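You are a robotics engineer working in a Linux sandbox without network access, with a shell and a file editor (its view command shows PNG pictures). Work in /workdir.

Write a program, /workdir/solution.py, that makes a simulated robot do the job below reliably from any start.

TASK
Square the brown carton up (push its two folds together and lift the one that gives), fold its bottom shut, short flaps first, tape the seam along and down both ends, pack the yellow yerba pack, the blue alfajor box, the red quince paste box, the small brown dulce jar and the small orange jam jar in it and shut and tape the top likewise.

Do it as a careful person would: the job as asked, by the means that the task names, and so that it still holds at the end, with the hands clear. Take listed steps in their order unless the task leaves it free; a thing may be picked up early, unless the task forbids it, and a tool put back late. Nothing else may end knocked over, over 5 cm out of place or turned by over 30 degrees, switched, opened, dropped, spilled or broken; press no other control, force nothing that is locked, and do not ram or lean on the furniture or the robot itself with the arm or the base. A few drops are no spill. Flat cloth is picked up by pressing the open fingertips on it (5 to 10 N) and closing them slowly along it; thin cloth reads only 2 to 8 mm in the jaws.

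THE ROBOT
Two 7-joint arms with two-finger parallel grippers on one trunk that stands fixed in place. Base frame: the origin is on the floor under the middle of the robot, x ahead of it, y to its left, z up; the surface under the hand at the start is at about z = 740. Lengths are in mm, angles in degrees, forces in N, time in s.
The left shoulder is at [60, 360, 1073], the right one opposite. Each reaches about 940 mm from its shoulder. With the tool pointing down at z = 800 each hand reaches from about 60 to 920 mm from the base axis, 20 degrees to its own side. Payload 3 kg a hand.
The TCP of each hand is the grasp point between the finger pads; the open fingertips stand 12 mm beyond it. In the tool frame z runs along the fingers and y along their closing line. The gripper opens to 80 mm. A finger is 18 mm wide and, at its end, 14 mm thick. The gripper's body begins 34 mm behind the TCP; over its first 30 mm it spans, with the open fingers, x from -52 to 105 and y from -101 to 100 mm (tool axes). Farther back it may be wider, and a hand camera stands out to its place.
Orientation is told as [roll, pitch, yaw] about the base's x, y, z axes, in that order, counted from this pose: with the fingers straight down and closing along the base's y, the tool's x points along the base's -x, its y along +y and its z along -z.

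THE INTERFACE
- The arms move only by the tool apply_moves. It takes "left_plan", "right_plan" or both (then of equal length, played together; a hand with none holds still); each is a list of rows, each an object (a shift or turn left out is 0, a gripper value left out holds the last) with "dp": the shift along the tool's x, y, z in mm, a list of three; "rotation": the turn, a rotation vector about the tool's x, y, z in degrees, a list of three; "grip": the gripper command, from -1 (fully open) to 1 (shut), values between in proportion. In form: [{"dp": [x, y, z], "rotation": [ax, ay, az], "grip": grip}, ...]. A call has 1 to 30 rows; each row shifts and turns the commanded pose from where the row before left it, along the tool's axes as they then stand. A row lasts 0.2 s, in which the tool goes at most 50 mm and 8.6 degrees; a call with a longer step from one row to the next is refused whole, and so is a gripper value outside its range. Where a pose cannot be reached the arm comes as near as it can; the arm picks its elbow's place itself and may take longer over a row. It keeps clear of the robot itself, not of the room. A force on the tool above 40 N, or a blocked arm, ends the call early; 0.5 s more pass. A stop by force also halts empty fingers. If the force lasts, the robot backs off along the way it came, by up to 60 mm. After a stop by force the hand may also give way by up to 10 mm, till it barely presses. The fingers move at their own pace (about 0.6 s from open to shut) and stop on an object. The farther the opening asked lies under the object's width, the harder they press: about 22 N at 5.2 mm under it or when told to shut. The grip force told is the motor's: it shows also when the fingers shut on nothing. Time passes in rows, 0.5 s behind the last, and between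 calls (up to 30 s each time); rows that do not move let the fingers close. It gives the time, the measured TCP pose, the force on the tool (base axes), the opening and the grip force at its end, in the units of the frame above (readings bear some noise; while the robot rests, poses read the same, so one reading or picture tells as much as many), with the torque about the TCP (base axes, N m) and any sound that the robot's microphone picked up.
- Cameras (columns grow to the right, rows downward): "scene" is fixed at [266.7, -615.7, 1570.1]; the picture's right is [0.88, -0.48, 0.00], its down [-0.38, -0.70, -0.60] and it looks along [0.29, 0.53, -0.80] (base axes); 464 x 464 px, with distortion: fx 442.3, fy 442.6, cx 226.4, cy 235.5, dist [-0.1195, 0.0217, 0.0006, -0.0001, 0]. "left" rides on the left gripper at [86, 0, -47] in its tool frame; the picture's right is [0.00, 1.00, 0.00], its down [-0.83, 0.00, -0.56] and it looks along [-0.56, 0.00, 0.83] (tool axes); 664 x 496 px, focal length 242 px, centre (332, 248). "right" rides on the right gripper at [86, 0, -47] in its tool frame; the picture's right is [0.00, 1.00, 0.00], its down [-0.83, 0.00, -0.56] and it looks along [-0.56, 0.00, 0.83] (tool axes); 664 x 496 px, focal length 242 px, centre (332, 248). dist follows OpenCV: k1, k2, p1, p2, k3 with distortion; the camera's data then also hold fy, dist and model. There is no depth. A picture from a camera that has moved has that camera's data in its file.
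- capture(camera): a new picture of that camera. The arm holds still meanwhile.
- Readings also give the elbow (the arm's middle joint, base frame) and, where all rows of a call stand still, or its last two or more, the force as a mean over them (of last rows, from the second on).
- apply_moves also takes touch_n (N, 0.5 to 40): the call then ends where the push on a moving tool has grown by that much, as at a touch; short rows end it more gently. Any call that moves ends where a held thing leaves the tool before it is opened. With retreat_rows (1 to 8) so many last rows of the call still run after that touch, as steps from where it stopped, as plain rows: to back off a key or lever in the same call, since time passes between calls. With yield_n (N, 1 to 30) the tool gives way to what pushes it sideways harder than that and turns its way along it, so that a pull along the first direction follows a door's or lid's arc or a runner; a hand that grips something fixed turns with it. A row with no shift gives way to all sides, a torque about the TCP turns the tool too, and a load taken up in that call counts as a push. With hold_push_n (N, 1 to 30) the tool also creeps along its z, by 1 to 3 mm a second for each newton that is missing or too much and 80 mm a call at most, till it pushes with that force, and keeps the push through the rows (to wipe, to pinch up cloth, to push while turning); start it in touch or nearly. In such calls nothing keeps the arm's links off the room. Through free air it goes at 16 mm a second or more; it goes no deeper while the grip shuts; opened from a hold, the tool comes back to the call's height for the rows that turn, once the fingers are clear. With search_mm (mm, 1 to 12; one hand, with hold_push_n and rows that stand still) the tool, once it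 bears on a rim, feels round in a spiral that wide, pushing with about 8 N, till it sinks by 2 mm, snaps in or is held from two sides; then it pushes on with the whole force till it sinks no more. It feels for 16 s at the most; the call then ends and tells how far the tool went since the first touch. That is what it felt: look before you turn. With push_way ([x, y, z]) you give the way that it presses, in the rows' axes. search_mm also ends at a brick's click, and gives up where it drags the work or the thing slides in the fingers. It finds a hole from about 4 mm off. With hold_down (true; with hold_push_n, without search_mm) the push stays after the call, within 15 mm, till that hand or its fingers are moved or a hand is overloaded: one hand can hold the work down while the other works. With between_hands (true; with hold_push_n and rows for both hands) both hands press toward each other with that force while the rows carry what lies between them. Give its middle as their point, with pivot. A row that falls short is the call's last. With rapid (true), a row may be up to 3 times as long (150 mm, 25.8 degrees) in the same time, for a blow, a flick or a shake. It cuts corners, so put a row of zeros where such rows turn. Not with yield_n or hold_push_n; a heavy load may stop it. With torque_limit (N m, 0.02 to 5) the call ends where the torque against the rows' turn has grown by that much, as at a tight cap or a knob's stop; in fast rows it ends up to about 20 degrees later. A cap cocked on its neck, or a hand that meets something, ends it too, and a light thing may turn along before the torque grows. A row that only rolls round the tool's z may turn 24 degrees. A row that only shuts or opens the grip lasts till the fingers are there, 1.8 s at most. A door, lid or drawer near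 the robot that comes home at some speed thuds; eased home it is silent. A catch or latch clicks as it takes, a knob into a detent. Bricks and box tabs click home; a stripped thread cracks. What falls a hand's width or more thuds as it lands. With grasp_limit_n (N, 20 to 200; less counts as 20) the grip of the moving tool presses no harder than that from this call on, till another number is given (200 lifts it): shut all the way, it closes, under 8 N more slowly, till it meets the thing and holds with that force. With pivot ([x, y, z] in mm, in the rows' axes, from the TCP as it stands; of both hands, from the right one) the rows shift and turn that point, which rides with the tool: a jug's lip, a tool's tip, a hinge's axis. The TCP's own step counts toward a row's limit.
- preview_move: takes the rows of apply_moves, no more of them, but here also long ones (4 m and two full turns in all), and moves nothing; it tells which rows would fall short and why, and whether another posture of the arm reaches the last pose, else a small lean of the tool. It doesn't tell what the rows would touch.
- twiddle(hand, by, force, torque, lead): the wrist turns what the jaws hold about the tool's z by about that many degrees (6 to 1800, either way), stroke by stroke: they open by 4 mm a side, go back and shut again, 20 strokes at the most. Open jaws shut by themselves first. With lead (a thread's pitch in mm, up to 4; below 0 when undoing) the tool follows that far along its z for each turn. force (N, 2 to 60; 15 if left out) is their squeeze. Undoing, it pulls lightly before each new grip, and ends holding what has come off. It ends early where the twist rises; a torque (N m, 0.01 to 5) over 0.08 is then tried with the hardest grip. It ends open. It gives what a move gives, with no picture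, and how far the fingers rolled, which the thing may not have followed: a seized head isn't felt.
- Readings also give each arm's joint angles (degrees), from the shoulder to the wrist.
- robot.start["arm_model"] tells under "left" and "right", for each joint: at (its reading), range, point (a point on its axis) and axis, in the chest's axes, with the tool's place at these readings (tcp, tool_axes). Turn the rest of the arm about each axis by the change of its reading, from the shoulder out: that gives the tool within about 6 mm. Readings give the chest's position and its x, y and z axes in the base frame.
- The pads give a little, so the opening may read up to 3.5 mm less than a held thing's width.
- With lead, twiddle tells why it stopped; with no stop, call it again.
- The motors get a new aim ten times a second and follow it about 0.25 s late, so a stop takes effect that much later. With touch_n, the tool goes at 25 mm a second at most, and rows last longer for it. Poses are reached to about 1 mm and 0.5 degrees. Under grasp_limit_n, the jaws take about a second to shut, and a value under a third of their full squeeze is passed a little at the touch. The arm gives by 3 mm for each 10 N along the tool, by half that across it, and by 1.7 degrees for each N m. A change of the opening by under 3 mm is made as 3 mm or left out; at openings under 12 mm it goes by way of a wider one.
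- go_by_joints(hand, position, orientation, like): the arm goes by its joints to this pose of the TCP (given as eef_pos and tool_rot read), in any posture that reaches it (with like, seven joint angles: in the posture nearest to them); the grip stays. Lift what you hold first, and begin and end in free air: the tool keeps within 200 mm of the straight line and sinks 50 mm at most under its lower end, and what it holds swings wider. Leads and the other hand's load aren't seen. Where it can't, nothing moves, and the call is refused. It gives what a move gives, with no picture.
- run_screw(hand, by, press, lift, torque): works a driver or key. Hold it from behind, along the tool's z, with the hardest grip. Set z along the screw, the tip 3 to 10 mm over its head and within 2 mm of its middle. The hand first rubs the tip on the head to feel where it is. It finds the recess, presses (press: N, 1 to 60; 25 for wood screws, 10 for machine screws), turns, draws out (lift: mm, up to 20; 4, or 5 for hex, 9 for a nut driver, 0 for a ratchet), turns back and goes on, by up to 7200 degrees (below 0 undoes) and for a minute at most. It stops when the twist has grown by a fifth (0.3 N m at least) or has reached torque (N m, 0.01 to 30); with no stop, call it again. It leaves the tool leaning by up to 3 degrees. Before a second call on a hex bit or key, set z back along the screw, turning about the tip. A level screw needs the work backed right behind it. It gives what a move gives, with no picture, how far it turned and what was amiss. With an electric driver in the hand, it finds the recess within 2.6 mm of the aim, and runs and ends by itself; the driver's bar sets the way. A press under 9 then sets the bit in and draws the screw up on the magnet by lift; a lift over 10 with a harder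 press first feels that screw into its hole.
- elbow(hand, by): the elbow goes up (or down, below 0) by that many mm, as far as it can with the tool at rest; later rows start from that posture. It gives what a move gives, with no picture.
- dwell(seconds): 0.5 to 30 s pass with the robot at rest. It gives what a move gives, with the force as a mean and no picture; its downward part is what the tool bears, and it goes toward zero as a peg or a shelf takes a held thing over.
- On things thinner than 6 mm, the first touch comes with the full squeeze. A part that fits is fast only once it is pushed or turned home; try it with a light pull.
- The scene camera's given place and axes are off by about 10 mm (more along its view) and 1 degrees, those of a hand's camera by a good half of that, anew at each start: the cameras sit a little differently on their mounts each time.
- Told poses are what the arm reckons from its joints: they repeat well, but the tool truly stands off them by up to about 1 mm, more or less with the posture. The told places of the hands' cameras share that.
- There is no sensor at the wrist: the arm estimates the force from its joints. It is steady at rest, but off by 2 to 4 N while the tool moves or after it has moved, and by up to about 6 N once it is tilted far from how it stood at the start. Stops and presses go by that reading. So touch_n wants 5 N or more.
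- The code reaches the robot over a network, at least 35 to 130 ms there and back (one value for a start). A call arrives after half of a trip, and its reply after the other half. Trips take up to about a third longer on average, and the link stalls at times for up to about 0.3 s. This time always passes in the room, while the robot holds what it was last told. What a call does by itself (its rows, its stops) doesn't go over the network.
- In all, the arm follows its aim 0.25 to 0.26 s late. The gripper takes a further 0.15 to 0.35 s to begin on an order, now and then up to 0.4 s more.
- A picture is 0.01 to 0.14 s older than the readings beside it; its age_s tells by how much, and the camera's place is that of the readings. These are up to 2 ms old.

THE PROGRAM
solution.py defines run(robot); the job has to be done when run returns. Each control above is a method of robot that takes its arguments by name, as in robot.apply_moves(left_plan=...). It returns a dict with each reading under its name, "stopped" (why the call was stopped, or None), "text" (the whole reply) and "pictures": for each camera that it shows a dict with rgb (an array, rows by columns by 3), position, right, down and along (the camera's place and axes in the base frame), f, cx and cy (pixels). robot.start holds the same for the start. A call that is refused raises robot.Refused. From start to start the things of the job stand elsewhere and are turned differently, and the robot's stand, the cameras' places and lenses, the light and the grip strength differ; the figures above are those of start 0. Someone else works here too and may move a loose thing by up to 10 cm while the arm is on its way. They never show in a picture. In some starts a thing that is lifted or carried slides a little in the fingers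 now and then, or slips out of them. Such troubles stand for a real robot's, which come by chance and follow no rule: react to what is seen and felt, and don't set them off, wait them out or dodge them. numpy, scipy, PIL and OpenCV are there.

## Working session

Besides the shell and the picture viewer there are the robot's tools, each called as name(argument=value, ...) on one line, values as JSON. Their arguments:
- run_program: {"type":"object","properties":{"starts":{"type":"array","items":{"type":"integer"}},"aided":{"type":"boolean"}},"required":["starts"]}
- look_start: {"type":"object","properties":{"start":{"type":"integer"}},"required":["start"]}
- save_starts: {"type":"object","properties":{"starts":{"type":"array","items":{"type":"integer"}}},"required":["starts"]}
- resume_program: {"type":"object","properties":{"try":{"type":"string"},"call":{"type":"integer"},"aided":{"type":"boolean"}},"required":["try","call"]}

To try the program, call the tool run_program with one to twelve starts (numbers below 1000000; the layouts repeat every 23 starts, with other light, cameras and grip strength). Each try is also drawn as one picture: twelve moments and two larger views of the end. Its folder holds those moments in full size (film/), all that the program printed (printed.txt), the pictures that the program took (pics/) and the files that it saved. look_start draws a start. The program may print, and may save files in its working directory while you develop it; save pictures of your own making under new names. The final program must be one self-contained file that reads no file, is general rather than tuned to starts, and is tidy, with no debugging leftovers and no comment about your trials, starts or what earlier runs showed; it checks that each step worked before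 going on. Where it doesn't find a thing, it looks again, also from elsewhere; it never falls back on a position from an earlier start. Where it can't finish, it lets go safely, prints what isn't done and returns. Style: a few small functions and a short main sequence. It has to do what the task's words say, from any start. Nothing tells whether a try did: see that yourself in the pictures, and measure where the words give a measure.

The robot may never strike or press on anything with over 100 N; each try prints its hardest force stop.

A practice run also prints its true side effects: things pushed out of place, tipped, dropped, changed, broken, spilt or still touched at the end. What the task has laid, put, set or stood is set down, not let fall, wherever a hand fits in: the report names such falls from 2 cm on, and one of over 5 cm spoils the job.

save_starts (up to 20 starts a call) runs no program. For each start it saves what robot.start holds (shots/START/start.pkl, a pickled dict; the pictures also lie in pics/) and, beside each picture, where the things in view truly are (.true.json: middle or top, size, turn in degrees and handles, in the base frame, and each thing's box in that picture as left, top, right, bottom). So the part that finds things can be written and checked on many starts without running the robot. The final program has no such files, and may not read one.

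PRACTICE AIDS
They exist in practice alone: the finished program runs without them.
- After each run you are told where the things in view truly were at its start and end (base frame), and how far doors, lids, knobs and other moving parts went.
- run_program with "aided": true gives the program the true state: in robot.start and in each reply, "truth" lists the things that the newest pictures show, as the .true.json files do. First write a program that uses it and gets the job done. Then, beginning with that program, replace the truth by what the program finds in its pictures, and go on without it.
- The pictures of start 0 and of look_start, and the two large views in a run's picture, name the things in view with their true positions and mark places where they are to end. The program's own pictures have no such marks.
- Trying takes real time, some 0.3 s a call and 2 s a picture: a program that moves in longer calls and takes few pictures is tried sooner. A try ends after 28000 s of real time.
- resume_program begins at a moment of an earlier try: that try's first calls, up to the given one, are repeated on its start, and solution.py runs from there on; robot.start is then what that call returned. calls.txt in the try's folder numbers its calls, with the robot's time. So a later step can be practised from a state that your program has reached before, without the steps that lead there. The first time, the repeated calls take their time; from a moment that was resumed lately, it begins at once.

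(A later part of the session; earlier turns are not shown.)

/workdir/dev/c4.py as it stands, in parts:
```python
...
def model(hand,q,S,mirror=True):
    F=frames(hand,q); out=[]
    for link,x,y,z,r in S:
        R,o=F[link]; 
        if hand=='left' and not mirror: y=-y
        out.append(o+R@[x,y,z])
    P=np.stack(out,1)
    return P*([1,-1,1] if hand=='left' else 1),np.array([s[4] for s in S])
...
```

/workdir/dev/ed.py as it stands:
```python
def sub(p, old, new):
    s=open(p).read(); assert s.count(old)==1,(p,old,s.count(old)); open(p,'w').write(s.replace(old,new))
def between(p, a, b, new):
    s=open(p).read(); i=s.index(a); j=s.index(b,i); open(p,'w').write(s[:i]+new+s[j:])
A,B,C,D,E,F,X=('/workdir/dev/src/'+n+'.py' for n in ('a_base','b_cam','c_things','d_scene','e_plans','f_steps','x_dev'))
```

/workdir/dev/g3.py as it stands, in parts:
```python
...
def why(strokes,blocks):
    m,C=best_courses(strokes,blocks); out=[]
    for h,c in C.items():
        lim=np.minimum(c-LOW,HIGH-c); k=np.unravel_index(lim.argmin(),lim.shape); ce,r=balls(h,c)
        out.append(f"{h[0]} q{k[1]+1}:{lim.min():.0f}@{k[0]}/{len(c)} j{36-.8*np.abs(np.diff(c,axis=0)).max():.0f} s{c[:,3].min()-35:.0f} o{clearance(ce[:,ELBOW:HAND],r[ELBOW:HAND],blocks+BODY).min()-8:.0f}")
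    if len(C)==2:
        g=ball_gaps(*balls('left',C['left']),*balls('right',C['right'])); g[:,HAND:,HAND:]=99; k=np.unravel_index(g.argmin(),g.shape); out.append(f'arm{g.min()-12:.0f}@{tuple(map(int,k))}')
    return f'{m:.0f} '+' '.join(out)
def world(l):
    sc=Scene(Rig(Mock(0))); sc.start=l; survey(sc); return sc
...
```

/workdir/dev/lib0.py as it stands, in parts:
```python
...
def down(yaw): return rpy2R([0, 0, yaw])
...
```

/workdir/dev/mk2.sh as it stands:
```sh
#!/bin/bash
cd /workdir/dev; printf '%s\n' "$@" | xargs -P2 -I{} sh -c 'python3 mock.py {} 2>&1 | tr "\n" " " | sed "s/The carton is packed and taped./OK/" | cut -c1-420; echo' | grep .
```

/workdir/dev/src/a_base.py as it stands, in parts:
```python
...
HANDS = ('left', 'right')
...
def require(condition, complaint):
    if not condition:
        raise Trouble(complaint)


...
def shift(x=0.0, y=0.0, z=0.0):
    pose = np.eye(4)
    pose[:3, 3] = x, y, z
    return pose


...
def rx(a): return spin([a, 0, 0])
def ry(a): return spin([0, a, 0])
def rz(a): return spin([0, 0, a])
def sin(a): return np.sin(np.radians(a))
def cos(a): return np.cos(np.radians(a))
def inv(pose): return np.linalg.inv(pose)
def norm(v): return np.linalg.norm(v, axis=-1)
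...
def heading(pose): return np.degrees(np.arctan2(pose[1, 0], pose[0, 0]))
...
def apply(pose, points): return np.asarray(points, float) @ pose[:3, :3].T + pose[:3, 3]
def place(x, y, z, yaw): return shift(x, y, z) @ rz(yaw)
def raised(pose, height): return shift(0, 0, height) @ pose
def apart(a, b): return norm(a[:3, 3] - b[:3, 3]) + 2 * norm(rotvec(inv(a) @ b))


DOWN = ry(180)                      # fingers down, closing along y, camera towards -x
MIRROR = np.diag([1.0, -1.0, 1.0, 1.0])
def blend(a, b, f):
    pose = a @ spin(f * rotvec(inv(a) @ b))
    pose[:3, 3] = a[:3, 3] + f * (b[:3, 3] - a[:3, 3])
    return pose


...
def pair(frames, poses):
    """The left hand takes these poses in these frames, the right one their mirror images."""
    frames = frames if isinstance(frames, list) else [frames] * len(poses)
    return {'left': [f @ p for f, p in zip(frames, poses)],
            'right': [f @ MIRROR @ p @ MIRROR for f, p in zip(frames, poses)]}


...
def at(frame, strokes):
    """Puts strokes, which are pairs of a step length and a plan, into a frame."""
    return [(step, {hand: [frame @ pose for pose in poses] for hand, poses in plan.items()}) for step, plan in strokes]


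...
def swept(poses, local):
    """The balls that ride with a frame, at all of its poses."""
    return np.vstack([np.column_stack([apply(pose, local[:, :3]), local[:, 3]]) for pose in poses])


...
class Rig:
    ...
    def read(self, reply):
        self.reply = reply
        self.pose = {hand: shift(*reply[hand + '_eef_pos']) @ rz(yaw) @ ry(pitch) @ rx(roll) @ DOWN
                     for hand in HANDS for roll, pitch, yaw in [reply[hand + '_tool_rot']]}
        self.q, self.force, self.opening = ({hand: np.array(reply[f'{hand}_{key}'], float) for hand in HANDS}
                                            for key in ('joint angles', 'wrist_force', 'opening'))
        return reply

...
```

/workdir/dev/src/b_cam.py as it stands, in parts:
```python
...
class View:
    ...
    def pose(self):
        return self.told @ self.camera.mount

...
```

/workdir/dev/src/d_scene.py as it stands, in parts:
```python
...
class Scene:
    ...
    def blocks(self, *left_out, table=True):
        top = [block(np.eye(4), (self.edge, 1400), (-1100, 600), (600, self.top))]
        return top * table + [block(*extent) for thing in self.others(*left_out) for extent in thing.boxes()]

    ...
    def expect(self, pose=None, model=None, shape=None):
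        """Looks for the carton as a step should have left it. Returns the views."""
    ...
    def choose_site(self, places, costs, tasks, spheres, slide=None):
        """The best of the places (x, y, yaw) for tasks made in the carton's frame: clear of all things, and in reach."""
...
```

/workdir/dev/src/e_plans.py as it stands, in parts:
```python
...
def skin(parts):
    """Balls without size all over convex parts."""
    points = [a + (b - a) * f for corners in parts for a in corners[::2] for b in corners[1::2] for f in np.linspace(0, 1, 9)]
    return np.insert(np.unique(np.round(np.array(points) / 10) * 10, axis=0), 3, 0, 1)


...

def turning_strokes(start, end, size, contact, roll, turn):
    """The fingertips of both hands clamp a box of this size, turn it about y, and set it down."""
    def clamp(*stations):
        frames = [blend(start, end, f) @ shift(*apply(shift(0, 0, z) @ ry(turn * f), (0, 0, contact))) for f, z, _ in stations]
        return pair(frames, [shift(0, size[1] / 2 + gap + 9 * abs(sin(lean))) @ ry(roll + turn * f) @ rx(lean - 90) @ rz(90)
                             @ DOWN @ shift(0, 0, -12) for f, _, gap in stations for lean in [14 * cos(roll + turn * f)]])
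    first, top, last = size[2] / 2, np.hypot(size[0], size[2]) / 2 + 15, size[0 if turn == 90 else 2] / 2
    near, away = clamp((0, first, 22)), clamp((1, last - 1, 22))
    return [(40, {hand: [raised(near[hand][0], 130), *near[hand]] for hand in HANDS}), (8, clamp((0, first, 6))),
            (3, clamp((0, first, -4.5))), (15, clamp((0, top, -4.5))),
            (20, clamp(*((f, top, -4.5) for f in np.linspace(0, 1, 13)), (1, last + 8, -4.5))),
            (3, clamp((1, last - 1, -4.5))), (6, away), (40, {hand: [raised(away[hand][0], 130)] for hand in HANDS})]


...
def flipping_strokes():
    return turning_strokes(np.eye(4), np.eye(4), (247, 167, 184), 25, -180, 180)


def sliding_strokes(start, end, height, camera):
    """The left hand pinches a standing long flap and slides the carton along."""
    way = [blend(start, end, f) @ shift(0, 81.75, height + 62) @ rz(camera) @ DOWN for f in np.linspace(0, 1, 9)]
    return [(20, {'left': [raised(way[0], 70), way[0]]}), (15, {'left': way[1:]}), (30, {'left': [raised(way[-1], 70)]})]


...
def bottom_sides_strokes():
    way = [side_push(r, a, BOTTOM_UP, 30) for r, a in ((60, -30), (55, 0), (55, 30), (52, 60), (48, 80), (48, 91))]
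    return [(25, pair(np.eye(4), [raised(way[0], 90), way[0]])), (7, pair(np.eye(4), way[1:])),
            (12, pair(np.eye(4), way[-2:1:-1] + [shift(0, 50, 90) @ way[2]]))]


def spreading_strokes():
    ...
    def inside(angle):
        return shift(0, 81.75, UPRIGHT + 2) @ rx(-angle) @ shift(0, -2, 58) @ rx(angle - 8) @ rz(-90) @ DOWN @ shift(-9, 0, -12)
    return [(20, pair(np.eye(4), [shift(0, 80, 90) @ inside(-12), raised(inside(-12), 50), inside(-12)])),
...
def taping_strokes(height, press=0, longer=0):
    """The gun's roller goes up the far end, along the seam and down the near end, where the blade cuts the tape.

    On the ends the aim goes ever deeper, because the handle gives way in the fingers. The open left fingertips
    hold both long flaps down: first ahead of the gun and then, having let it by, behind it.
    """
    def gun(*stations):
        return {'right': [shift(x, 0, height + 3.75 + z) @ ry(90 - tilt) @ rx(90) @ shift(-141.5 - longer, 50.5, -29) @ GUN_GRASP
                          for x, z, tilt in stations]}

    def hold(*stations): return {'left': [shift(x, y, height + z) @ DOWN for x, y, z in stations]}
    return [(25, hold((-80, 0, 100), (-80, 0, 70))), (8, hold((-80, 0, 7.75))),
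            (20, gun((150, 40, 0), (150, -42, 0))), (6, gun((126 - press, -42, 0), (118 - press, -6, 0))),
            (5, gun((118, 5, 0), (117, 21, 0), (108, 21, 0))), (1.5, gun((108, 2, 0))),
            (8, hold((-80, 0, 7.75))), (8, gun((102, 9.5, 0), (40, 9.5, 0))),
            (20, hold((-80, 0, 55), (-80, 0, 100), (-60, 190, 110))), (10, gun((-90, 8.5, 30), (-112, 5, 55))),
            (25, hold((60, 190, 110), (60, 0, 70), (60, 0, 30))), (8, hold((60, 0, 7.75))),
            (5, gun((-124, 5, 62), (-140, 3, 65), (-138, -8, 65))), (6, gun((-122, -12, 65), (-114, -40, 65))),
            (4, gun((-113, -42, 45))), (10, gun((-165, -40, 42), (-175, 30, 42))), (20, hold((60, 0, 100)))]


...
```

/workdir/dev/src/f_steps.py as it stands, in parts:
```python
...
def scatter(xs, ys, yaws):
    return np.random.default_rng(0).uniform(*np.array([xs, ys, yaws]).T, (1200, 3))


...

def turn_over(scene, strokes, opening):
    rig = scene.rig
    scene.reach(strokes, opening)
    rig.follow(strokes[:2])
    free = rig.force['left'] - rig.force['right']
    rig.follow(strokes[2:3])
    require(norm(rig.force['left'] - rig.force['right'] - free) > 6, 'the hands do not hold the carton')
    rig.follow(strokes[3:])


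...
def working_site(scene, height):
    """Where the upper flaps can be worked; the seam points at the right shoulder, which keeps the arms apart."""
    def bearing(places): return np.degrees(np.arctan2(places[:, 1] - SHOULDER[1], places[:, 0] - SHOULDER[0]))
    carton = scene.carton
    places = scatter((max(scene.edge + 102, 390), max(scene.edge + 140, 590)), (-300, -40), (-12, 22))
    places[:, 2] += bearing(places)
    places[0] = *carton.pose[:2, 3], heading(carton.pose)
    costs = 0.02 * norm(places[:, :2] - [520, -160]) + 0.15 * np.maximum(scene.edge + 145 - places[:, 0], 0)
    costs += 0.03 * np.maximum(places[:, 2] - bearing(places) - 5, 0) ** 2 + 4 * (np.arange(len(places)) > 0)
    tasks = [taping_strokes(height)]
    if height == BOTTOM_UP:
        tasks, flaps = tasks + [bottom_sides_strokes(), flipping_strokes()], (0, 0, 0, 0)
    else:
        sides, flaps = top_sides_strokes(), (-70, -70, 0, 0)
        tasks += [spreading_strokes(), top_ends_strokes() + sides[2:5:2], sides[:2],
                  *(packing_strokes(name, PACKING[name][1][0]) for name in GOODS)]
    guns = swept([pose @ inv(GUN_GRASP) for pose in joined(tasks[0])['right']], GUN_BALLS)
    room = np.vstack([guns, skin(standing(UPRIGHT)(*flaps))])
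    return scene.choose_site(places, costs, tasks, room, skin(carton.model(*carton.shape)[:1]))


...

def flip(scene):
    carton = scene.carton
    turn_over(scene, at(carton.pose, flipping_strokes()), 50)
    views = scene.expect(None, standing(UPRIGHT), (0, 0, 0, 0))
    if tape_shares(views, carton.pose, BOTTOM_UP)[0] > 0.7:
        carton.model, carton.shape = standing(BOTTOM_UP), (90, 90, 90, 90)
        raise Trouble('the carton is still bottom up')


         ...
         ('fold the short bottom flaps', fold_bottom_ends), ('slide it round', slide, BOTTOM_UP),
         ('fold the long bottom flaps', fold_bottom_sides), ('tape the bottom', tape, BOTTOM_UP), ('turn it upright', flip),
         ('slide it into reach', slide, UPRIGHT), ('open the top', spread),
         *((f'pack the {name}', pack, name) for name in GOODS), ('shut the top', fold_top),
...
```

```bash
cd /workdir/dev; cat > g4.py <<'EOF'
from g3 import *
def turning(site, size, contact, l0, toe):
    def clamp(f,z,gap):
        fr=site@shift(*apply(shift(0,0,z)@ry(180*f),(0,0,contact))); lean=14*cos(180*f-180)
        R=shift(0,size[1]/2+gap)@ry(180*f-180)@rx(lean-90)@rz(90)@DOWN@shift(0,0,-12)
        L=shift(0,size[1]/2+gap)@rz(toe)@ry(-180)@rx(-l0-90)@rz(90)@DOWN@shift(0,0,-12)
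        return fr@L, fr@MIRROR@R@MIRROR
    first,top,last=size[2]/2,np.hypot(size[0],size[2])/2+15,size[2]/2
    st=[(0,first+130,22),(0,first,22),(0,first,-4),(0,top,-4)]+[(f,top,-4) for f in np.linspace(0,1,13)]+[(1,last,-4),(1,last,22),(1,last+130,22)]
    L,R=zip(*[clamp(*s) for s in st]); return [(20,{'left':list(L),'right':list(R)})]
for l,site in ((17,(408,-172,49)),(17,(406,-216,44)),(0,(500,-170,32)),(3,(542,-236,27)),(14,(545,-200,25))):
    sc=world(l); Bk=sc.blocks(sc.carton); S=place(*site[:2],TABLE,site[2]); print(l,site)
    for l0,toe in ((14,0),(25,0),(35,0),(35,12),(35,-12)):
        print('  ',l0,toe,why(turning(S,(247,167,184),18,l0,toe),Bk)[:-18])
for l,site in ((17,(430,-200,0)),(17,(430,-200,10)),(17,(430,-200,20)),(17,(460,-180,15)),(0,(520,-180,10)),(3,(560,-260,5))):
    sc=world(l); Bk=sc.blocks(sc.carton); S=place(*site[:2],TABLE,site[2]); print(l,site,why(at(S,flipping_strokes()),Bk))
EOF
OMP_NUM_THREADS=1 python3 g4.py
```

```text
17 (408, -172, 49)
   14 0 -7 l q5:12@19/39 j17 s102 o66 r q2:52@35/39 j30 s66 o-7
   25 0 -7 l q5:9@22/39 j19 s100 o113 r q2:52@35/39 j30 s66 o-7
   35 0 -7 l q5:8@35/39 j30 s106 o88 r q2:52@35/39 j30 s66 o-7
   35 12 -7 l q5:24@20/39 j28 s91 o132 r q2:52@35/39 j30 s66 o-7
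   35 -12 -7 l q5:3@35/39 j29 s103 o58 r q2:52@35/39 j30 s66 o-7
17 (406, -216, 44)
   14 0 5 l q5:5@22/39 j30 s100 o69 r q2:54@35/39 j30 s70 o15
   25 0 6 l q5:6@22/39 j29 s95 o116 r q2:54@35/39 j30 s70 o15
   35 0 8 l q5:8@35/39 j31 s99 o81 r q2:54@35/39 j30 s70 o15
   35 12 15 l q5:22@22/39 j27 s85 o117 r q2:54@35/39 j30 s70 o15
   35 -12 3 l q5:3@35/39 j30 s96 o52 r q2:54@35/39 j30 s70 o15
0 (500, -170, 32)
   14 0 -1 l q5:-1@7/39 j30 s97 o86 r q2:48@35/39 j30 s59 o45
   25 0 -2 l q5:-2@34/39 j30 s94 o132 r q2:48@35/39 j30 s59 o45
   35 0 7 l q5:7@35/39 j30 s91 o145 r q2:48@35/39 j30 s59 o45
   35 12 4 l q5:4@35/39 j30 s93 o89 r q2:48@35/39 j30 s59 o45
   35 -12 22 l q5:22@35/39 j30 s91 o145 r q2:48@35/39 j30 s59 o45
3 (542, -236, 27)
   14 0 7 l q5:7@32/39 j31 s79 o72 r q2:44@35/39 j30 s50 o31
   25 0 8 l q5:8@35/39 j31 s76 o99 r q2:44@35/39 j30 s50 o31
   35 0 18 l q5:18@35/39 j30 s75 o125 r q2:44@35/39 j30 s50 o31
   35 12 9 l q5:9@35/39 j30 s75 o138 r q2:44@35/39 j30 s50 o31
   35 -12 29 l q5:35@35/39 j29 s72 o116 r q2:44@35/39 j30 s50 o31
14 (545, -200, 25)
   14 0 15 l q5:15@32/39 j31 s83 o24 r q2:46@35/39 j30 s54 o39
   25 0 15 l q5:15@34/39 j31 s81 o65 r q2:46@35/39 j30 s54 o39
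   35 0 20 l q5:20@35/39 j28 s77 o102 r q2:46@35/39 j30 s54 o39
   35 12 9 l q5:9@35/39 j31 s80 o114 r q2:46@35/39 j30 s54 o39
   35 -12 27 l q5:41@35/39 j27 s74 o97 r q2:46@35/39 j30 s54 o39
17 (430, -200, 0) 18 l q5:28@26/41 j29 s92 o18 r q4:26@8/41 j23 s101 o20 arm87@(0, 12, 12)
17 (430, -200, 10) 19 l q5:19@27/41 j29 s94 o21 r q4:34@8/41 j30 s93 o20 arm87@(0, 12, 12)
17 (430, -200, 20) 0 l q5:0@27/41 j29 s99 o38 r q4:43@8/41 j30 s84 o30 arm87@(0, 12, 12)
17 (460, -180, 15) 19 l q5:19@29/41 j29 s90 o21 r q4:43@8/41 j30 s85 o33 arm87@(0, 12, 12)
0 (520, -180, 10) 20 l q5:25@26/41 j29 s86 o30 r q4:49@8/41 j30 s77 o20 arm87@(0, 12, 12)
3 (560, -260, 5) 13 l q5:42@27/41 j28 s63 o13 r q2:54@37/41 j30 s69 o23 arm87@(0, 12, 12)
```

```bash
cd /workdir/dev; python3 - <<'EOF'
from ed import *
between(E,"def turning_strokes(","def sliding_strokes(",'''def carrying_strokes(start, end, size, contact, roll, turn, slant):
    """The fingertips of both hands clamp a box of this size, carry it while turning it about y, and set it down."""
    def clamp(*stations):
        frames = [blend(start, end, f) @ shift(*apply(shift(0, 0, z) @ ry(turn * f), (0, 0, contact))) for f, z, _ in stations]
        return pair(frames, [shift(0, size[1] / 2 + gap + 9 * abs(sin(lean))) @ ry(roll + turn * f) @ rx(lean - 90) @ rz(90)
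                             @ DOWN @ shift(0, 0, -12) for f, _, gap in stations for lean in [slant * cos(roll + turn * f)]])
    first, top, last = size[2] / 2, np.hypot(size[0] * (turn > 0), size[2]) / 2 + 15, size[0 if turn == 90 else 2] / 2
    near, away, press = clamp((0, first, 22)), clamp((1, last - 1, 22)), -4.5 if turn else -3.5
    return [(40, {hand: [raised(near[hand][0], 130), *near[hand]] for hand in HANDS}), (8, clamp((0, first, 6))),
            (3, clamp((0, first, press))), (15, clamp((0, top, press))),
            (20, clamp(*((f, top, press) for f in np.linspace(0, 1, 13)), (1, last + 8, press))),
            (3, clamp((1, last - 1, press))), (6, away), (40, {hand: [raised(away[hand][0], 130)] for hand in HANDS})]


def standing_up_strokes(tube, angle, end):
    start = tube @ shift(0, -115 * cos(angle) / sin(angle))
    return carrying_strokes(start, end @ rz(-90), (260, 247, 167), 32, -45, 90, 14)


def shifting_strokes(start, end):
    return carrying_strokes(start, end, (247, 167, 184), 66, -180, 0, 55)


def flipping_strokes():
    return carrying_strokes(np.eye(4), np.eye(4), (247, 167, 184), 25, -180, 180, 14)


''')
sub(E,"(25, hold((60, 190, 110), (60, 0, 70), (60, 0, 30)))","(25, hold((60, 190, 110), (60, 50, 60), (60, 0, 35)))")
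sub(E,"(20, hold((60, 0, 100)))]","(20, hold((60, 0, 35), (40, 60, 100)))]")
src=open(F).read().replace("turn_over(","carry("); open(F,'w').write(src)
sub(F,"tasks + [bottom_sides_strokes(), flipping_strokes()]","tasks + [bottom_sides_strokes(), shifting_strokes(np.eye(4), np.eye(4))]")
sub(F,"def flip(scene):",'''def shift_for_flip(scene):
    carton = scene.carton
    places = scatter((max(scene.edge + 102, 420), max(scene.edge + 150, 600)), (-260, -100), (-10, 20))
    places[0] = *carton.pose[:2, 3], heading(carton.pose)
    costs = 0.02 * norm(places[:, :2] - places[0, :2]) + 0.15 * np.maximum(scene.edge + 145 - places[:, 0], 0)
    walls, centre = skin(carton.model(*carton.shape)[:1]), shift(0, 0, BOTTOM_UP / 2)
    room = swept([raised(centre, 78) @ ry(turn) @ inv(centre) for turn in range(0, 181, 30)], walls)
    site = scene.choose_site(places, costs + 4 * (np.arange(len(places)) > 0), [flipping_strokes()], room, walls)
    if apart(site, carton.pose) > 8:
        carry(scene, shifting_strokes(carton.pose, site), 70)
        scene.expect(site)
        require(apart(carton.pose, site) < 30, 'the carton has not followed the hands')


def flip(scene):''')
sub(F,"('tape the bottom', tape, BOTTOM_UP), ('turn it upright', flip),","('tape the bottom', tape, BOTTOM_UP),\n         ('set it straight', shift_for_flip), ('turn it upright', flip),")
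# spreading: hands lean further apart
sub(E,"rx(angle - 8) @ rz(-90)","rx(angle - 18) @ rz(-90)")
EOF
export OMP_NUM_THREADS=1; time ./mk2.sh 17 9 3 14 0 1
```

```text
9 202  (449 -136 12) g12 m[20,20] 2s  (449 -136 12) g12 m[20,20] 2s  (453 -235 95) g26 m[27,19] 2s  (433 -138 52) g40 m[20,24,27] 3s  (463 -173 16) g34 m[18] 4s  (457 -127 49) g15 m[22,26,9,32,26] 5sOK {} 25s 
17 200  (441 -176 -18) g22 m[8,11] 2s  (441 -176 -18) g22 m[8,11] 2s  (453 -235 95) g27 m[27,19] 2s  (458 -130 50) g23 m[19,24,15] 3s  (446 -221 18) g20 m[9] 6s  (466 -129 49) g21 m[22,27,10,32,26] 5sOK {} 30s 
3 400  (630 -238 -19) g15 m[16,31] 2s  (630 -238 -19) g15 m[16,31] 2s  (551 -256 85) g32 m[27,26] 2s  (559 -229 27) g27 m[14,30,31] 8s  (595 -255 -8) g8 m[4] 3s  (559 -229 27) g27 m[18,29,16,32,22] 7sOK {} 29s 
14 350  (513 -260 -29) g22 m[14,17] 2s  (513 -260 -29) g22 m[14,17] 2s  (523 -210 76) g34 m[26,19] 2s  (558 -184 30) g53 m[18,30,27] 7s  (599 -237 -8) g13 m[20] 3s  (582 -198 27) g48 m[18,29,19,32,25] 8sOK {} 29s 
0 298  (458 -129 -12) g26 m[15,16] 3s  (458 -129 -12) g26 m[15,16] 2s  (512 -193 91) g37 m[29,25] 2s  (544 -161 33) g33 m[19,29,23] 4s  (552 -169 19) g36 m[21] 3s  (545 -122 36) g35 m[18,29,19,32,26] 4sOK {} 24s 
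1 496  (675 -173 -13) g33 m[25,30] 2s  (675 -173 -13) g33 m[25,30] 2s  (632 -195 80) g33 m[18,28] 2s  (598 -166 21) g142 m[8,30,31] 68s  (641 -166 11) g33 m[20] 3s  (601 -176 21) g110 m[12,30,15,32,19] 81sOK {'13:lim': -10} 162s 
real	3m41.814s
user	4m52.864s
sys	0m6.273s
```

```bash
cd /workdir/dev; ls; wc -l src/*; cat b.sh; cat mk2.sh; cat src/a_base.py
```

```text
a.png
addlay.py
aik.py
aik0.py
b.png
b.sh
bak068
bak074
c1.py
c2.py
c3.py
c4.py
c5.py
cam.py
clamp0.py
e1.py
e10.py
e11.py
e12.py
e13.py
e14.py
e15.py
e16.py
e17.py
e18.py
e19.py
e2.py
e3.py
e4.py
e5.py
e6.py
e7.py
e8.py
e9.py
ed.py
exp1.py
exp2.py
exp3.py
flap0.py
g1.py
g2.py
g3.py
g4.py
gun0.py
k1.py
k10.py
k11.py
k12.py
k2.py
k3.py
k4.py
k5.py
k6.py
k7.py
k8.py
k9.py
kin.py
lay.py
layouts.json
lg.sh
lib0.py
m0.png
m1.png
m1.txt
m2.txt
mk.sh
mk2.sh
mklay.py
mock.py
mont.py
mounts034.pkl
p0.py
p1.py
p2.py
p3.py
p4.py
p5.py
p6.py
p7.py
p8.py
q1.py
q2.py
q3.py
q4.py
q5.py
q6.py
q7.py
q8.py
q9.py
rp.py
s1.py
src
t.py
tape0.py
tr.py
v.py
variant.txt
    404 src/a_base.py
    209 src/b_cam.py
     68 src/c_things.py
    148 src/d_scene.py
    201 src/e_plans.py
    363 src/f_steps.py
      2 src/mk.sh
      0 src/old
    114 src/x_dev.py
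   1509 total
#!/bin/bash
# b.sh [run step [last]] : dev build, optionally resuming
cd /workdir/dev/src; cat a_base.py b_cam.py c_things.py d_scene.py e_plans.py f_steps.py x_dev.py > /workdir/solution.py
if [ -n "$1" ] && [ "$1" != "-" ]; then f=$(ls -d /workdir/runs/$1*)/state$2.pkl; echo "RESUME = '$(base64 -w0 $f)'" >> /workdir/solution.py; python3 -c "import pickle;print('$(basename $(dirname $f))','call',pickle.load(open('$f','rb'))['n'])"; fi
if [ -n "$3" ]; then echo "LAST = $3" >> /workdir/solution.py; fi
python3 -c "compile(open('/workdir/solution.py').read(),'s','exec')"
#!/bin/bash
cd /workdir/dev; printf '%s\n' "$@" | xargs -P2 -I{} sh -c 'python3 mock.py {} 2>&1 | tr "\n" " " | sed "s/The carton is packed and taped./OK/" | cut -c1-420; echo' | grep .
import re

import cv2
import numpy as np
from scipy.optimize import least_squares
from scipy.spatial.transform import Rotation

HANDS = ('left', 'right')


class Trouble(Exception):
    """A step did not work."""


def require(condition, complaint):
    if not condition:
        raise Trouble(complaint)


# ---------------------------------------------------------------- poses (4 x 4, mm and degrees)

def shift(x=0.0, y=0.0, z=0.0):
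    pose = np.eye(4)
    pose[:3, 3] = x, y, z
    return pose


def spin(vector):
    pose = np.eye(4)
    pose[:3, :3] = Rotation.from_rotvec(vector, degrees=True).as_matrix()
    return pose


def rx(a): return spin([a, 0, 0])
def ry(a): return spin([0, a, 0])
def rz(a): return spin([0, 0, a])
def sin(a): return np.sin(np.radians(a))
def cos(a): return np.cos(np.radians(a))
def inv(pose): return np.linalg.inv(pose)
def norm(v): return np.linalg.norm(v, axis=-1)
def unit(v): return v / norm(v)[..., None]
def dot(a, b): return (a * b).sum(-1)
def wrap(a, period=360): return (a + period / 2) % period - period / 2
def heading(pose): return np.degrees(np.arctan2(pose[1, 0], pose[0, 0]))
def rotvec(pose): return Rotation.from_matrix(pose[:3, :3]).as_rotvec(degrees=True)
def apply(pose, points): return np.asarray(points, float) @ pose[:3, :3].T + pose[:3, 3]
def place(x, y, z, yaw): return shift(x, y, z) @ rz(yaw)
def raised(pose, height): return shift(0, 0, height) @ pose
def apart(a, b): return norm(a[:3, 3] - b[:3, 3]) + 2 * norm(rotvec(inv(a) @ b))


DOWN = ry(180)                      # fingers down, closing along y, camera towards -x
MIRROR = np.diag([1.0, -1.0, 1.0, 1.0])


def blend(a, b, f):
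    pose = a @ spin(f * rotvec(inv(a) @ b))
    pose[:3, 3] = a[:3, 3] + f * (b[:3, 3] - a[:3, 3])
    return pose


def refine(plan, step, turn):
    """Splits the legs of a plan {hand: poses} evenly, for all its hands alike."""
    out = {hand: [poses[0]] for hand, poses in plan.items()}
    for k in range(1, len(next(iter(plan.values())))):
        legs = [inv(poses[k - 1]) @ poses[k] for poses in plan.values()]
        n = int(max(max(norm(leg[:3, 3]) / step, norm(rotvec(leg)) / turn) for leg in legs)) + 1
        for hand, poses in plan.items():
            out[hand] += [blend(poses[k - 1], poses[k], i / n) for i in range(1, n + 1)]
    return out


def pair(frames, poses):
    """The left hand takes these poses in these frames, the right one their mirror images."""
    frames = frames if isinstance(frames, list) else [frames] * len(poses)
    return {'left': [f @ p for f, p in zip(frames, poses)],
            'right': [f @ MIRROR @ p @ MIRROR for f, p in zip(frames, poses)]}


def part(plan, start, stop=None):
    return {hand: poses[start:stop] for hand, poses in plan.items()}


def at(frame, strokes):
    """Puts strokes, which are pairs of a step length and a plan, into a frame."""
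    return [(step, {hand: [frame @ pose for pose in poses] for hand, poses in plan.items()}) for step, plan in strokes]


def joined(strokes):
    plan = {hand: [pose for _, plan in strokes for pose in plan.get(hand, ())] for hand in HANDS}
    return {hand: poses for hand, poses in plan.items() if poses}


# ---------------------------------------------------------------- the arms

SHOULDER = np.array([60.0, -360.0, 1073.0])         # of the right arm; the left is its mirror image
LOW = np.array([-164, -99, -164, 6, -164, -33, -209.0])
HIGH = np.array([164, 99, 164, 174, 164, 179, 119.0])
AXES = [2, 1, 2, 1, 2, 1, 2]                        # of the joints, each in its own frame
OFFSETS = (0, 0), (0, 0), (0, 0), (82.5, 316), (-82.5, 384), (0, 0), (-88, 207)     # x and z from the joint before
# balls (x, y, z, radius) that cover the arm, each in the frame of a joint, and those of the hand in the tool's frame
ARM_LINKS = [2, 2, 2, 3, 3, 4, 4, 4, 4, 4, 5, 5]
ARM_BALLS = np.array([(0, 0, 0, 75), (0, 0, 156, 62), (0, 0, 236, 62), (0, 50, 0, 62), (0, -50, 0, 62),
                      (0, 0, -320, 58), (0, 0, -250, 58), (2, 62, -158, 38), (2, 64, -85, 46), (2, 78, 0, 53),
                      (0, -24, -19, 52), (-81, 0, -36, 48)], float)
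HAND_BALLS = np.array([(0, 0, -193, 46), (0, 0, -132, 45), (86, 0, -70, 21), (50, 0, -88, 14), (-35, 0, -62, 18),
                       *((0, y, z, 24) for y in (-78, -39, 0, 39, 78) for z in (-57, -85)),
                       *((0, y, -8, 18) for y in (-40, 0, 40))], float)
ELBOW, HAND = 3, len(ARM_BALLS)                     # where these parts begin among all the balls


def other_hand(hand):
    return HANDS[hand == 'left']


def sided(hand, pose):
    return MIRROR @ pose @ MIRROR if hand == 'left' else pose


def joint_frames(q):
    """The frames of the right arm's joints for rows of joint angles; the last one is the tool's."""
    frames = [shift(*SHOULDER)]
    for axis, (x, z), c, s in zip(AXES, OFFSETS, cos(q.T), sin(q.T)):
        step, a, b = np.tile(shift(x, 0, z), (len(q), 1, 1)), (axis + 1) % 3, (axis + 2) % 3
        step[:, a, a], step[:, a, b], step[:, b, a], step[:, b, b] = c, -s, s, c
        frames.append(frames[-1] @ step)
    return np.stack(frames[1:], 1)


def postures(hand, pose):
    """The joint angles that reach a pose, for many values of the last joint."""
    def angle(a, b, axis): return np.degrees(np.arctan2(dot(np.cross(a, b), axis), dot(a, b)))
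    x, y, z, p = sided(hand, pose)[:3].T
    q7 = np.arange(LOW[6] + 1, HIGH[6], 3.0)
    offset = np.outer(cos(q7), x) - np.outer(sin(q7), y)
    a6 = np.cross(z, offset)
    reach = p - 207 * z + 88 * offset - SHOULDER
    r, upper, fore = norm(reach), np.hypot(316, 82.5), np.hypot(384, 82.5)
    bend1, bend2 = np.arctan2(82.5, 316), np.arctan2(82.5, 384)
    found = []
    with np.errstate(invalid='ignore'):
        q4 = 180 + np.degrees(bend1 + bend2 - np.arccos((upper ** 2 + fore ** 2 - r ** 2) / (2 * upper * fore)))
        along = unit(reach - a6 * dot(reach, a6)[:, None])
        c = np.cos(np.arccos((fore ** 2 + r ** 2 - upper ** 2) / (2 * fore * r)) + bend2) * r / dot(reach, along)
        for sign in (1, -1):
            a5 = along * c[:, None] + sign * np.cross(a6, along) * np.sqrt(1 - c * c)[:, None]
            a4 = unit(np.cross(reach, a5))
            a3 = a5 * cos(q4)[:, None] - np.cross(a4, a5) * sin(q4)[:, None]
            for front in (1, -1):
                q1 = np.degrees(np.arctan2(front * a3[:, 1], front * a3[:, 0]))
                a2 = np.column_stack([-sin(q1), cos(q1), 0 * q1])
                found.append(np.column_stack([q1, front * np.degrees(np.arccos(a3[:, 2])), angle(a2, a4, a3), q4,
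                                              angle(a4, a6, a5), angle(a5, z[None], a6), q7]))
        q = np.vstack(found)
        return q[((q > LOW) & (q < HIGH)).all(1) & (np.abs(q[:, 0]) < 115)]


def joint_courses(hand, q, poses):
    """How the arm follows poses from rows of joint angles: with the least joint motion, shying from the joints' ends."""
    course = []
    for pose in poses:
        goal = sided(hand, pose)
        for shyness in (0.5, 0):
            frames = joint_frames(q)
            tool, axes = frames[:, -1], frames[:, range(7), :3, AXES].swapaxes(0, 1)
            rates = np.dstack([np.radians(np.cross(axes, tool[:, None, :3, 3] - frames[..., :3, 3])), axes])
            turn = np.degrees(np.cross(tool[:, :3, :3], goal[:3, :3], axis=-2).sum(-1)) / 2
            push = shyness * (np.clip(q, LOW + 16, HIGH - 16) - q)
            error = np.hstack([goal[:3, 3] - tool[:, :3, 3], turn]) - (push[..., None] * rates).sum(1)
            weights = np.linalg.solve(rates.swapaxes(1, 2) @ rates + 1e-4 * np.eye(6), error[..., None])
            q = q + push + (rates @ weights)[..., 0]
        course.append(q)
    return np.stack(course, 1)


def balls(hand, q, load=()):
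    """Balls that cover an arm, its hand and the load, for any array of postures: centres and radii."""
    local = np.vstack([ARM_BALLS, HAND_BALLS, *load])
    frames = joint_frames(q.reshape(-1, 7))[:, ARM_LINKS + [6] * (len(local) - HAND)]
    side = np.array([1, -1 if hand == 'left' else 1, 1])
    local[HAND:, :3] *= side
    centres = (frames[..., :3, :3] @ local[:, :3, None])[..., 0] + frames[..., :3, 3]
    return (centres * side).reshape(*q.shape[:-1], -1, 3), local[:, 3]


def ball_gaps(centres, radii, others, sizes):
    """The gaps between each of some balls and each of the others."""
    squares = dot(centres, centres)[..., None] + dot(others, others)[..., None, :] - 2 * centres @ others.swapaxes(-1, -2)
    return np.sqrt(np.abs(squares)) - radii[:, None] - sizes


def block(pose, xs, ys, zs, pad=0):
    """An obstacle: a box in the given frame, padded all round."""
    low, high = np.array([xs, ys, zs], float).T
    return inv(pose @ shift(*(low + high) / 2)), (high - low) / 2, pad


def clearance(points, radii, blocks):
    """The least gap between each row of balls and the obstacles."""
    gap = np.full(points.shape[:-2], 1e3)
    for to_local, half, pad in blocks:
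        d = np.abs(apply(to_local, points)) - half
        gap = np.minimum(gap, (norm(np.maximum(d, 0)) + np.minimum(d.max(-1), 0) - radii - pad).min(-1))
    return gap


BODY = [block(np.eye(4), (-200, 140), (-450, 450), (0, 760)),
        *(block(np.eye(4), (60, 60), (y, y), (740, 1073), 115) for y in (-360, 360))]


def timeline(strokes):
    """The poses of the hands side by side; a hand that has no part in a stroke waits."""
    line = {hand: poses[:1] for hand, poses in joined(strokes).items()}
    for _, plan in strokes:
        for hand, poses in line.items():
            poses += plan.get(hand, poses[-1:] * len(next(iter(plan.values()))))
    return refine(line, 60, 12)


def rate_courses(hand, courses, blocks):
    """For each course of an arm: its margin to joint ends, jerks and obstacles, its awkwardness, and its balls."""
    centres, radii = balls(hand, courses)
    elbow = centres[:, :, ELBOW:ELBOW + 2, 2].mean(2)
    jerk = np.abs(np.diff(courses, axis=1, prepend=courses[:, :1])).max(2)
    margins = [np.minimum(courses - LOW, HIGH - courses).min(2), courses[..., 3] - 35, 36 - 0.8 * jerk, (elbow - 1000) / 4,
               clearance(centres[:, :, ELBOW:HAND], radii[ELBOW:HAND], blocks + BODY) - 8]
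    cost = (1400 - elbow.mean(1)) / 60 + 0.01 * np.abs(courses[..., :3]).sum(2).mean(1)
    return np.min(margins, (0, 2)), cost, centres, radii


def best_courses(strokes, blocks, now=None, kept=()):
    """The arms' postures along strokes with the widest margin, also to each other: (margin, {hand: postures}).

    Only the first posture can be chosen, and not even that for the kept hands, which go on from where they are now.
    """
    courses, rated, chosen = {}, {}, {}
    for hand, poses in timeline(strokes).items():
        starts = now[hand][None] if hand in kept else postures(hand, poses[0])
        if not len(starts):
            return -99, {}
        courses[hand] = joint_courses(hand, starts[::len(starts) // 60 + 1], poses)
        rated[hand] = rate_courses(hand, courses[hand], blocks)
    margins = {}
    for hand in list(courses) * len(courses):
        (margin, cost, centres, radii), other = rated[hand], other_hand(hand)
        if other in chosen:
            gaps = ball_gaps(centres, radii, rated[other][2][chosen[other]], radii)
            gaps[..., HAND:, HAND:] = 99            # how near the hands come is the strokes' own affair
            margin = np.minimum(margin, gaps.min((1, 2, 3)) - 12)
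        if now:
            cost = cost + 0.012 * np.abs(courses[hand][:, 0] - now[hand]).max(1)
        chosen[hand] = (np.minimum(margin, 17 + margin / 10) - cost).argmax()
        margins[hand] = margin[chosen[hand]]
    return min(margins.values()), {hand: courses[hand][k] for hand, k in chosen.items()}


def margin_of(hand, poses, blocks=()):
    return best_courses([(40, {hand: poses})], list(blocks))[0]


def swept(poses, local):
    """The balls that ride with a frame, at all of its poses."""
    return np.vstack([np.column_stack([apply(pose, local[:, :3]), local[:, 3]]) for pose in poses])


def least_gap(spheres, blocks):
    return clearance(spheres[:, :3], spheres[:, 3], blocks)


OUTWARD = {'left': np.array([0, 40, 15]), 'right': np.array([0, -40, 15])}


class Rig:
    """The robot: readings, straight moves and planned travel."""

    def __init__(self, robot):
        self.robot = robot
        self.load = {hand: () for hand in HANDS}
        self.read(robot.start)
        self.aim = dict(self.pose)

    def read(self, reply):
        self.reply = reply
        self.pose = {hand: shift(*reply[hand + '_eef_pos']) @ rz(yaw) @ ry(pitch) @ rx(roll) @ DOWN
                     for hand in HANDS for roll, pitch, yaw in [reply[hand + '_tool_rot']]}
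        self.q, self.force, self.opening = ({hand: np.array(reply[f'{hand}_{key}'], float) for hand in HANDS}
                                            for key in ('joint angles', 'wrist_force', 'opening'))
        return reply

    def move(self, plan, step=40, **options):
        """Follows {hand: poses} in straight legs. Returns what was heard; a touch (touch_n) ends it early."""
        heard, hitches = '', 0
        while any(plan.values()):
            path = refine({hand: [self.aim[hand], *poses] for hand, poses in plan.items()}, step, np.clip(step / 4, 2, 7))
            rows, plan = {}, part(path, 31)
            for hand, poses in part(path, 0, 31).items():
                legs = [inv(a) @ b for a, b in zip(poses, poses[1:])]
                rows[hand + '_plan'] = [{'dp': leg[:3, 3].tolist(), 'rotation': rotvec(leg).tolist()} for leg in legs]
                self.aim[hand] = poses[-1]
            reply = self.read(self.robot.apply_moves(**rows, **options))
            heard += ''.join(line for line in reply['text'].splitlines() if line.startswith('heard'))
            errors = [inv(self.aim[hand]) @ self.pose[hand] for hand in plan]
            if reply['stopped'] or any(norm(e[:3, 3]) > 18 or norm(rotvec(e)) > 8 for e in errors):
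                self.aim = dict(self.pose)
                hitch = re.search(r'row (\d+).*blocked', reply['stopped'] or '')
                if hitch and hitches < 2:           # an arm that is slow in changing its posture also counts as blocked
                    plan, hitches = part(path, int(hitch[1])), hitches + 1
                elif reply['stopped'] and 'touch_n' in options:
                    break
                else:
                    raise Trouble(reply['stopped'] or 'an arm fell short of its aim')
        return heard

    def follow(self, strokes):
        return ''.join(self.move(plan, step) for step, plan in strokes)

    def nudge(self, hands, offset, **options):
        """Shifts hands along the base's axes."""
        return self.move({hand: [shift(*offset) @ self.aim[hand]] for hand in hands}, **options)

    def grip(self, hands, opening, limit=200):
        rows = {hand + '_plan': [{'grip': float(np.clip(1 - opening / 40, -1, 1))}] for hand in hands}
        self.read(self.robot.apply_moves(**rows, grasp_limit_n=limit))

    def rest(self, seconds):
        self.read(self.robot.dwell(seconds=seconds))

    def gaps(self, hand, q, blocks=()):
        """The least gaps to the obstacles and to the other arm, for rows of joint angles."""
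        other = other_hand(hand)
        centres, radii = balls(hand, q, self.load[hand])
        between = ball_gaps(centres, radii, *balls(other, self.q[other], self.load[other]))
        return clearance(centres[:, ELBOW:], radii[ELBOW:], [*blocks, *BODY]), between.min((1, 2))

    def route(self, hand, goal, blocks, distance):
        """Joint angles along a free way to the goal, if there is one: two trees grow towards each other."""
        start, rng = self.q[hand], np.random.default_rng(distance)
        ends = list(zip((start, goal), *self.gaps(hand, np.array([start, goal]), blocks)))

        def advance(a, b):
            way = np.linspace(a, b, int(np.abs(b - a).max() / 2.5) + 2)
            need = np.min([np.array(gaps)[:, None] - 3 + np.abs(way - end).max(1) / 2 for end, *gaps in ends], 0)
            free = (np.array(self.gaps(hand, way, blocks)) > np.minimum(need, [[35], [distance]])).all(0)
            return b if free.all() else way[max(free.argmin() - 2, 0)]

        trees = [[start]], [[goal]]
        for attempt in range(1500):
            target = start + (goal - start) * rng.random() + rng.normal(0, min(attempt, 10 + attempt / 20), 7)
            target = np.clip(target, LOW + 8, HIGH - 8)
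            for tree in trees[::-1] if attempt % 2 else trees:
                path = tree[norm(np.array([p[-1] for p in tree]) - target).argmin()]
                target = advance(path[-1], target)
                tree.append(path + [target])
            if norm(trees[0][-1][-1] - trees[1][-1][-1]) == 0:
                stops, way = trees[0][-1][1:] + trees[1][-1][-2::-1], [start]
                while stops:
                    k = max([0] + [k for k, stop in enumerate(stops) if advance(way[-1], stop) is stop])
                    way += list(np.linspace(way[-1], stops[k], int(np.abs(stops[k] - way[-1]).max() / 35) + 2)[1:])
                    stops = stops[k + 1:]
                return way[1:]
        return []

    def step_aside(self, hand, course, distance):
        """Takes a hand up and outwards till its arm is that far from these postures of the other arm."""
        for _ in range(5):
            if self.gaps(other_hand(hand), course)[1].min() < distance:
                self.nudge([hand], OUTWARD[hand])

    def go_near(self, hand, q, pose, blocks):
        """Goes by the joints to a pose in the given posture, or as near to it as the other arm allows."""
        stops = joint_courses(hand, q[None], [shift(*k * OUTWARD[hand]) @ pose for k in range(7)])[0]
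        for distance in (45, 70, 95):
            self.step_aside(hand, self.q[other_hand(hand)][None], distance)
            way = self.route(hand, stops[np.argmax(self.gaps(hand, stops)[1] > distance)], blocks, distance)
            if way and all(self.hop(hand, stop) for stop in way):
                return
        raise Trouble(f'the {hand} arm finds no free way')

    def travel(self, strokes, blocks, work=None, kept=()):
        """Goes round the blocks to where the strokes begin, in postures that suit the strokes and the blocks at work."""
        margin, courses = best_courses(strokes, blocks if work is None else work, self.q, kept)
        require(margin > -8, 'a place is out of reach')
        for idle in set(HANDS) - set(courses):
            self.step_aside(idle, courses[other_hand(idle)], 45)
        first = {hand: poses[:1] for hand, poses in joined(strokes).items() if hand not in kept}
        for hand, (pose,) in first.items():
            self.go_near(hand, courses[hand][0], pose, blocks)
        self.move(first)

    def hop(self, hand, q):
        pose = sided(hand, joint_frames(q[None])[0, -1])
        r = (pose @ DOWN)[:3, :3]
        yaw = np.degrees(np.arctan2(r[1, 0], r[0, 0]))
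        r = rz(-yaw)[:3, :3] @ r
        angles = [np.degrees(np.arctan2(-r[1, 2], r[1, 1])), np.degrees(np.arctan2(-r[2, 0], r[0, 0])), yaw]
        try:
            reply = self.read(self.robot.go_by_joints(hand=hand, position=pose[:3, 3].tolist(),
                                                      orientation=[float(a) for a in angles], like=q.tolist()))
        except self.robot.Refused:
            return False
        self.aim[hand] = self.pose[hand] if reply['stopped'] else pose
        if reply['stopped']:
            raise Trouble(reply['stopped'])
        return Truewc: src/old: Is a directory
```

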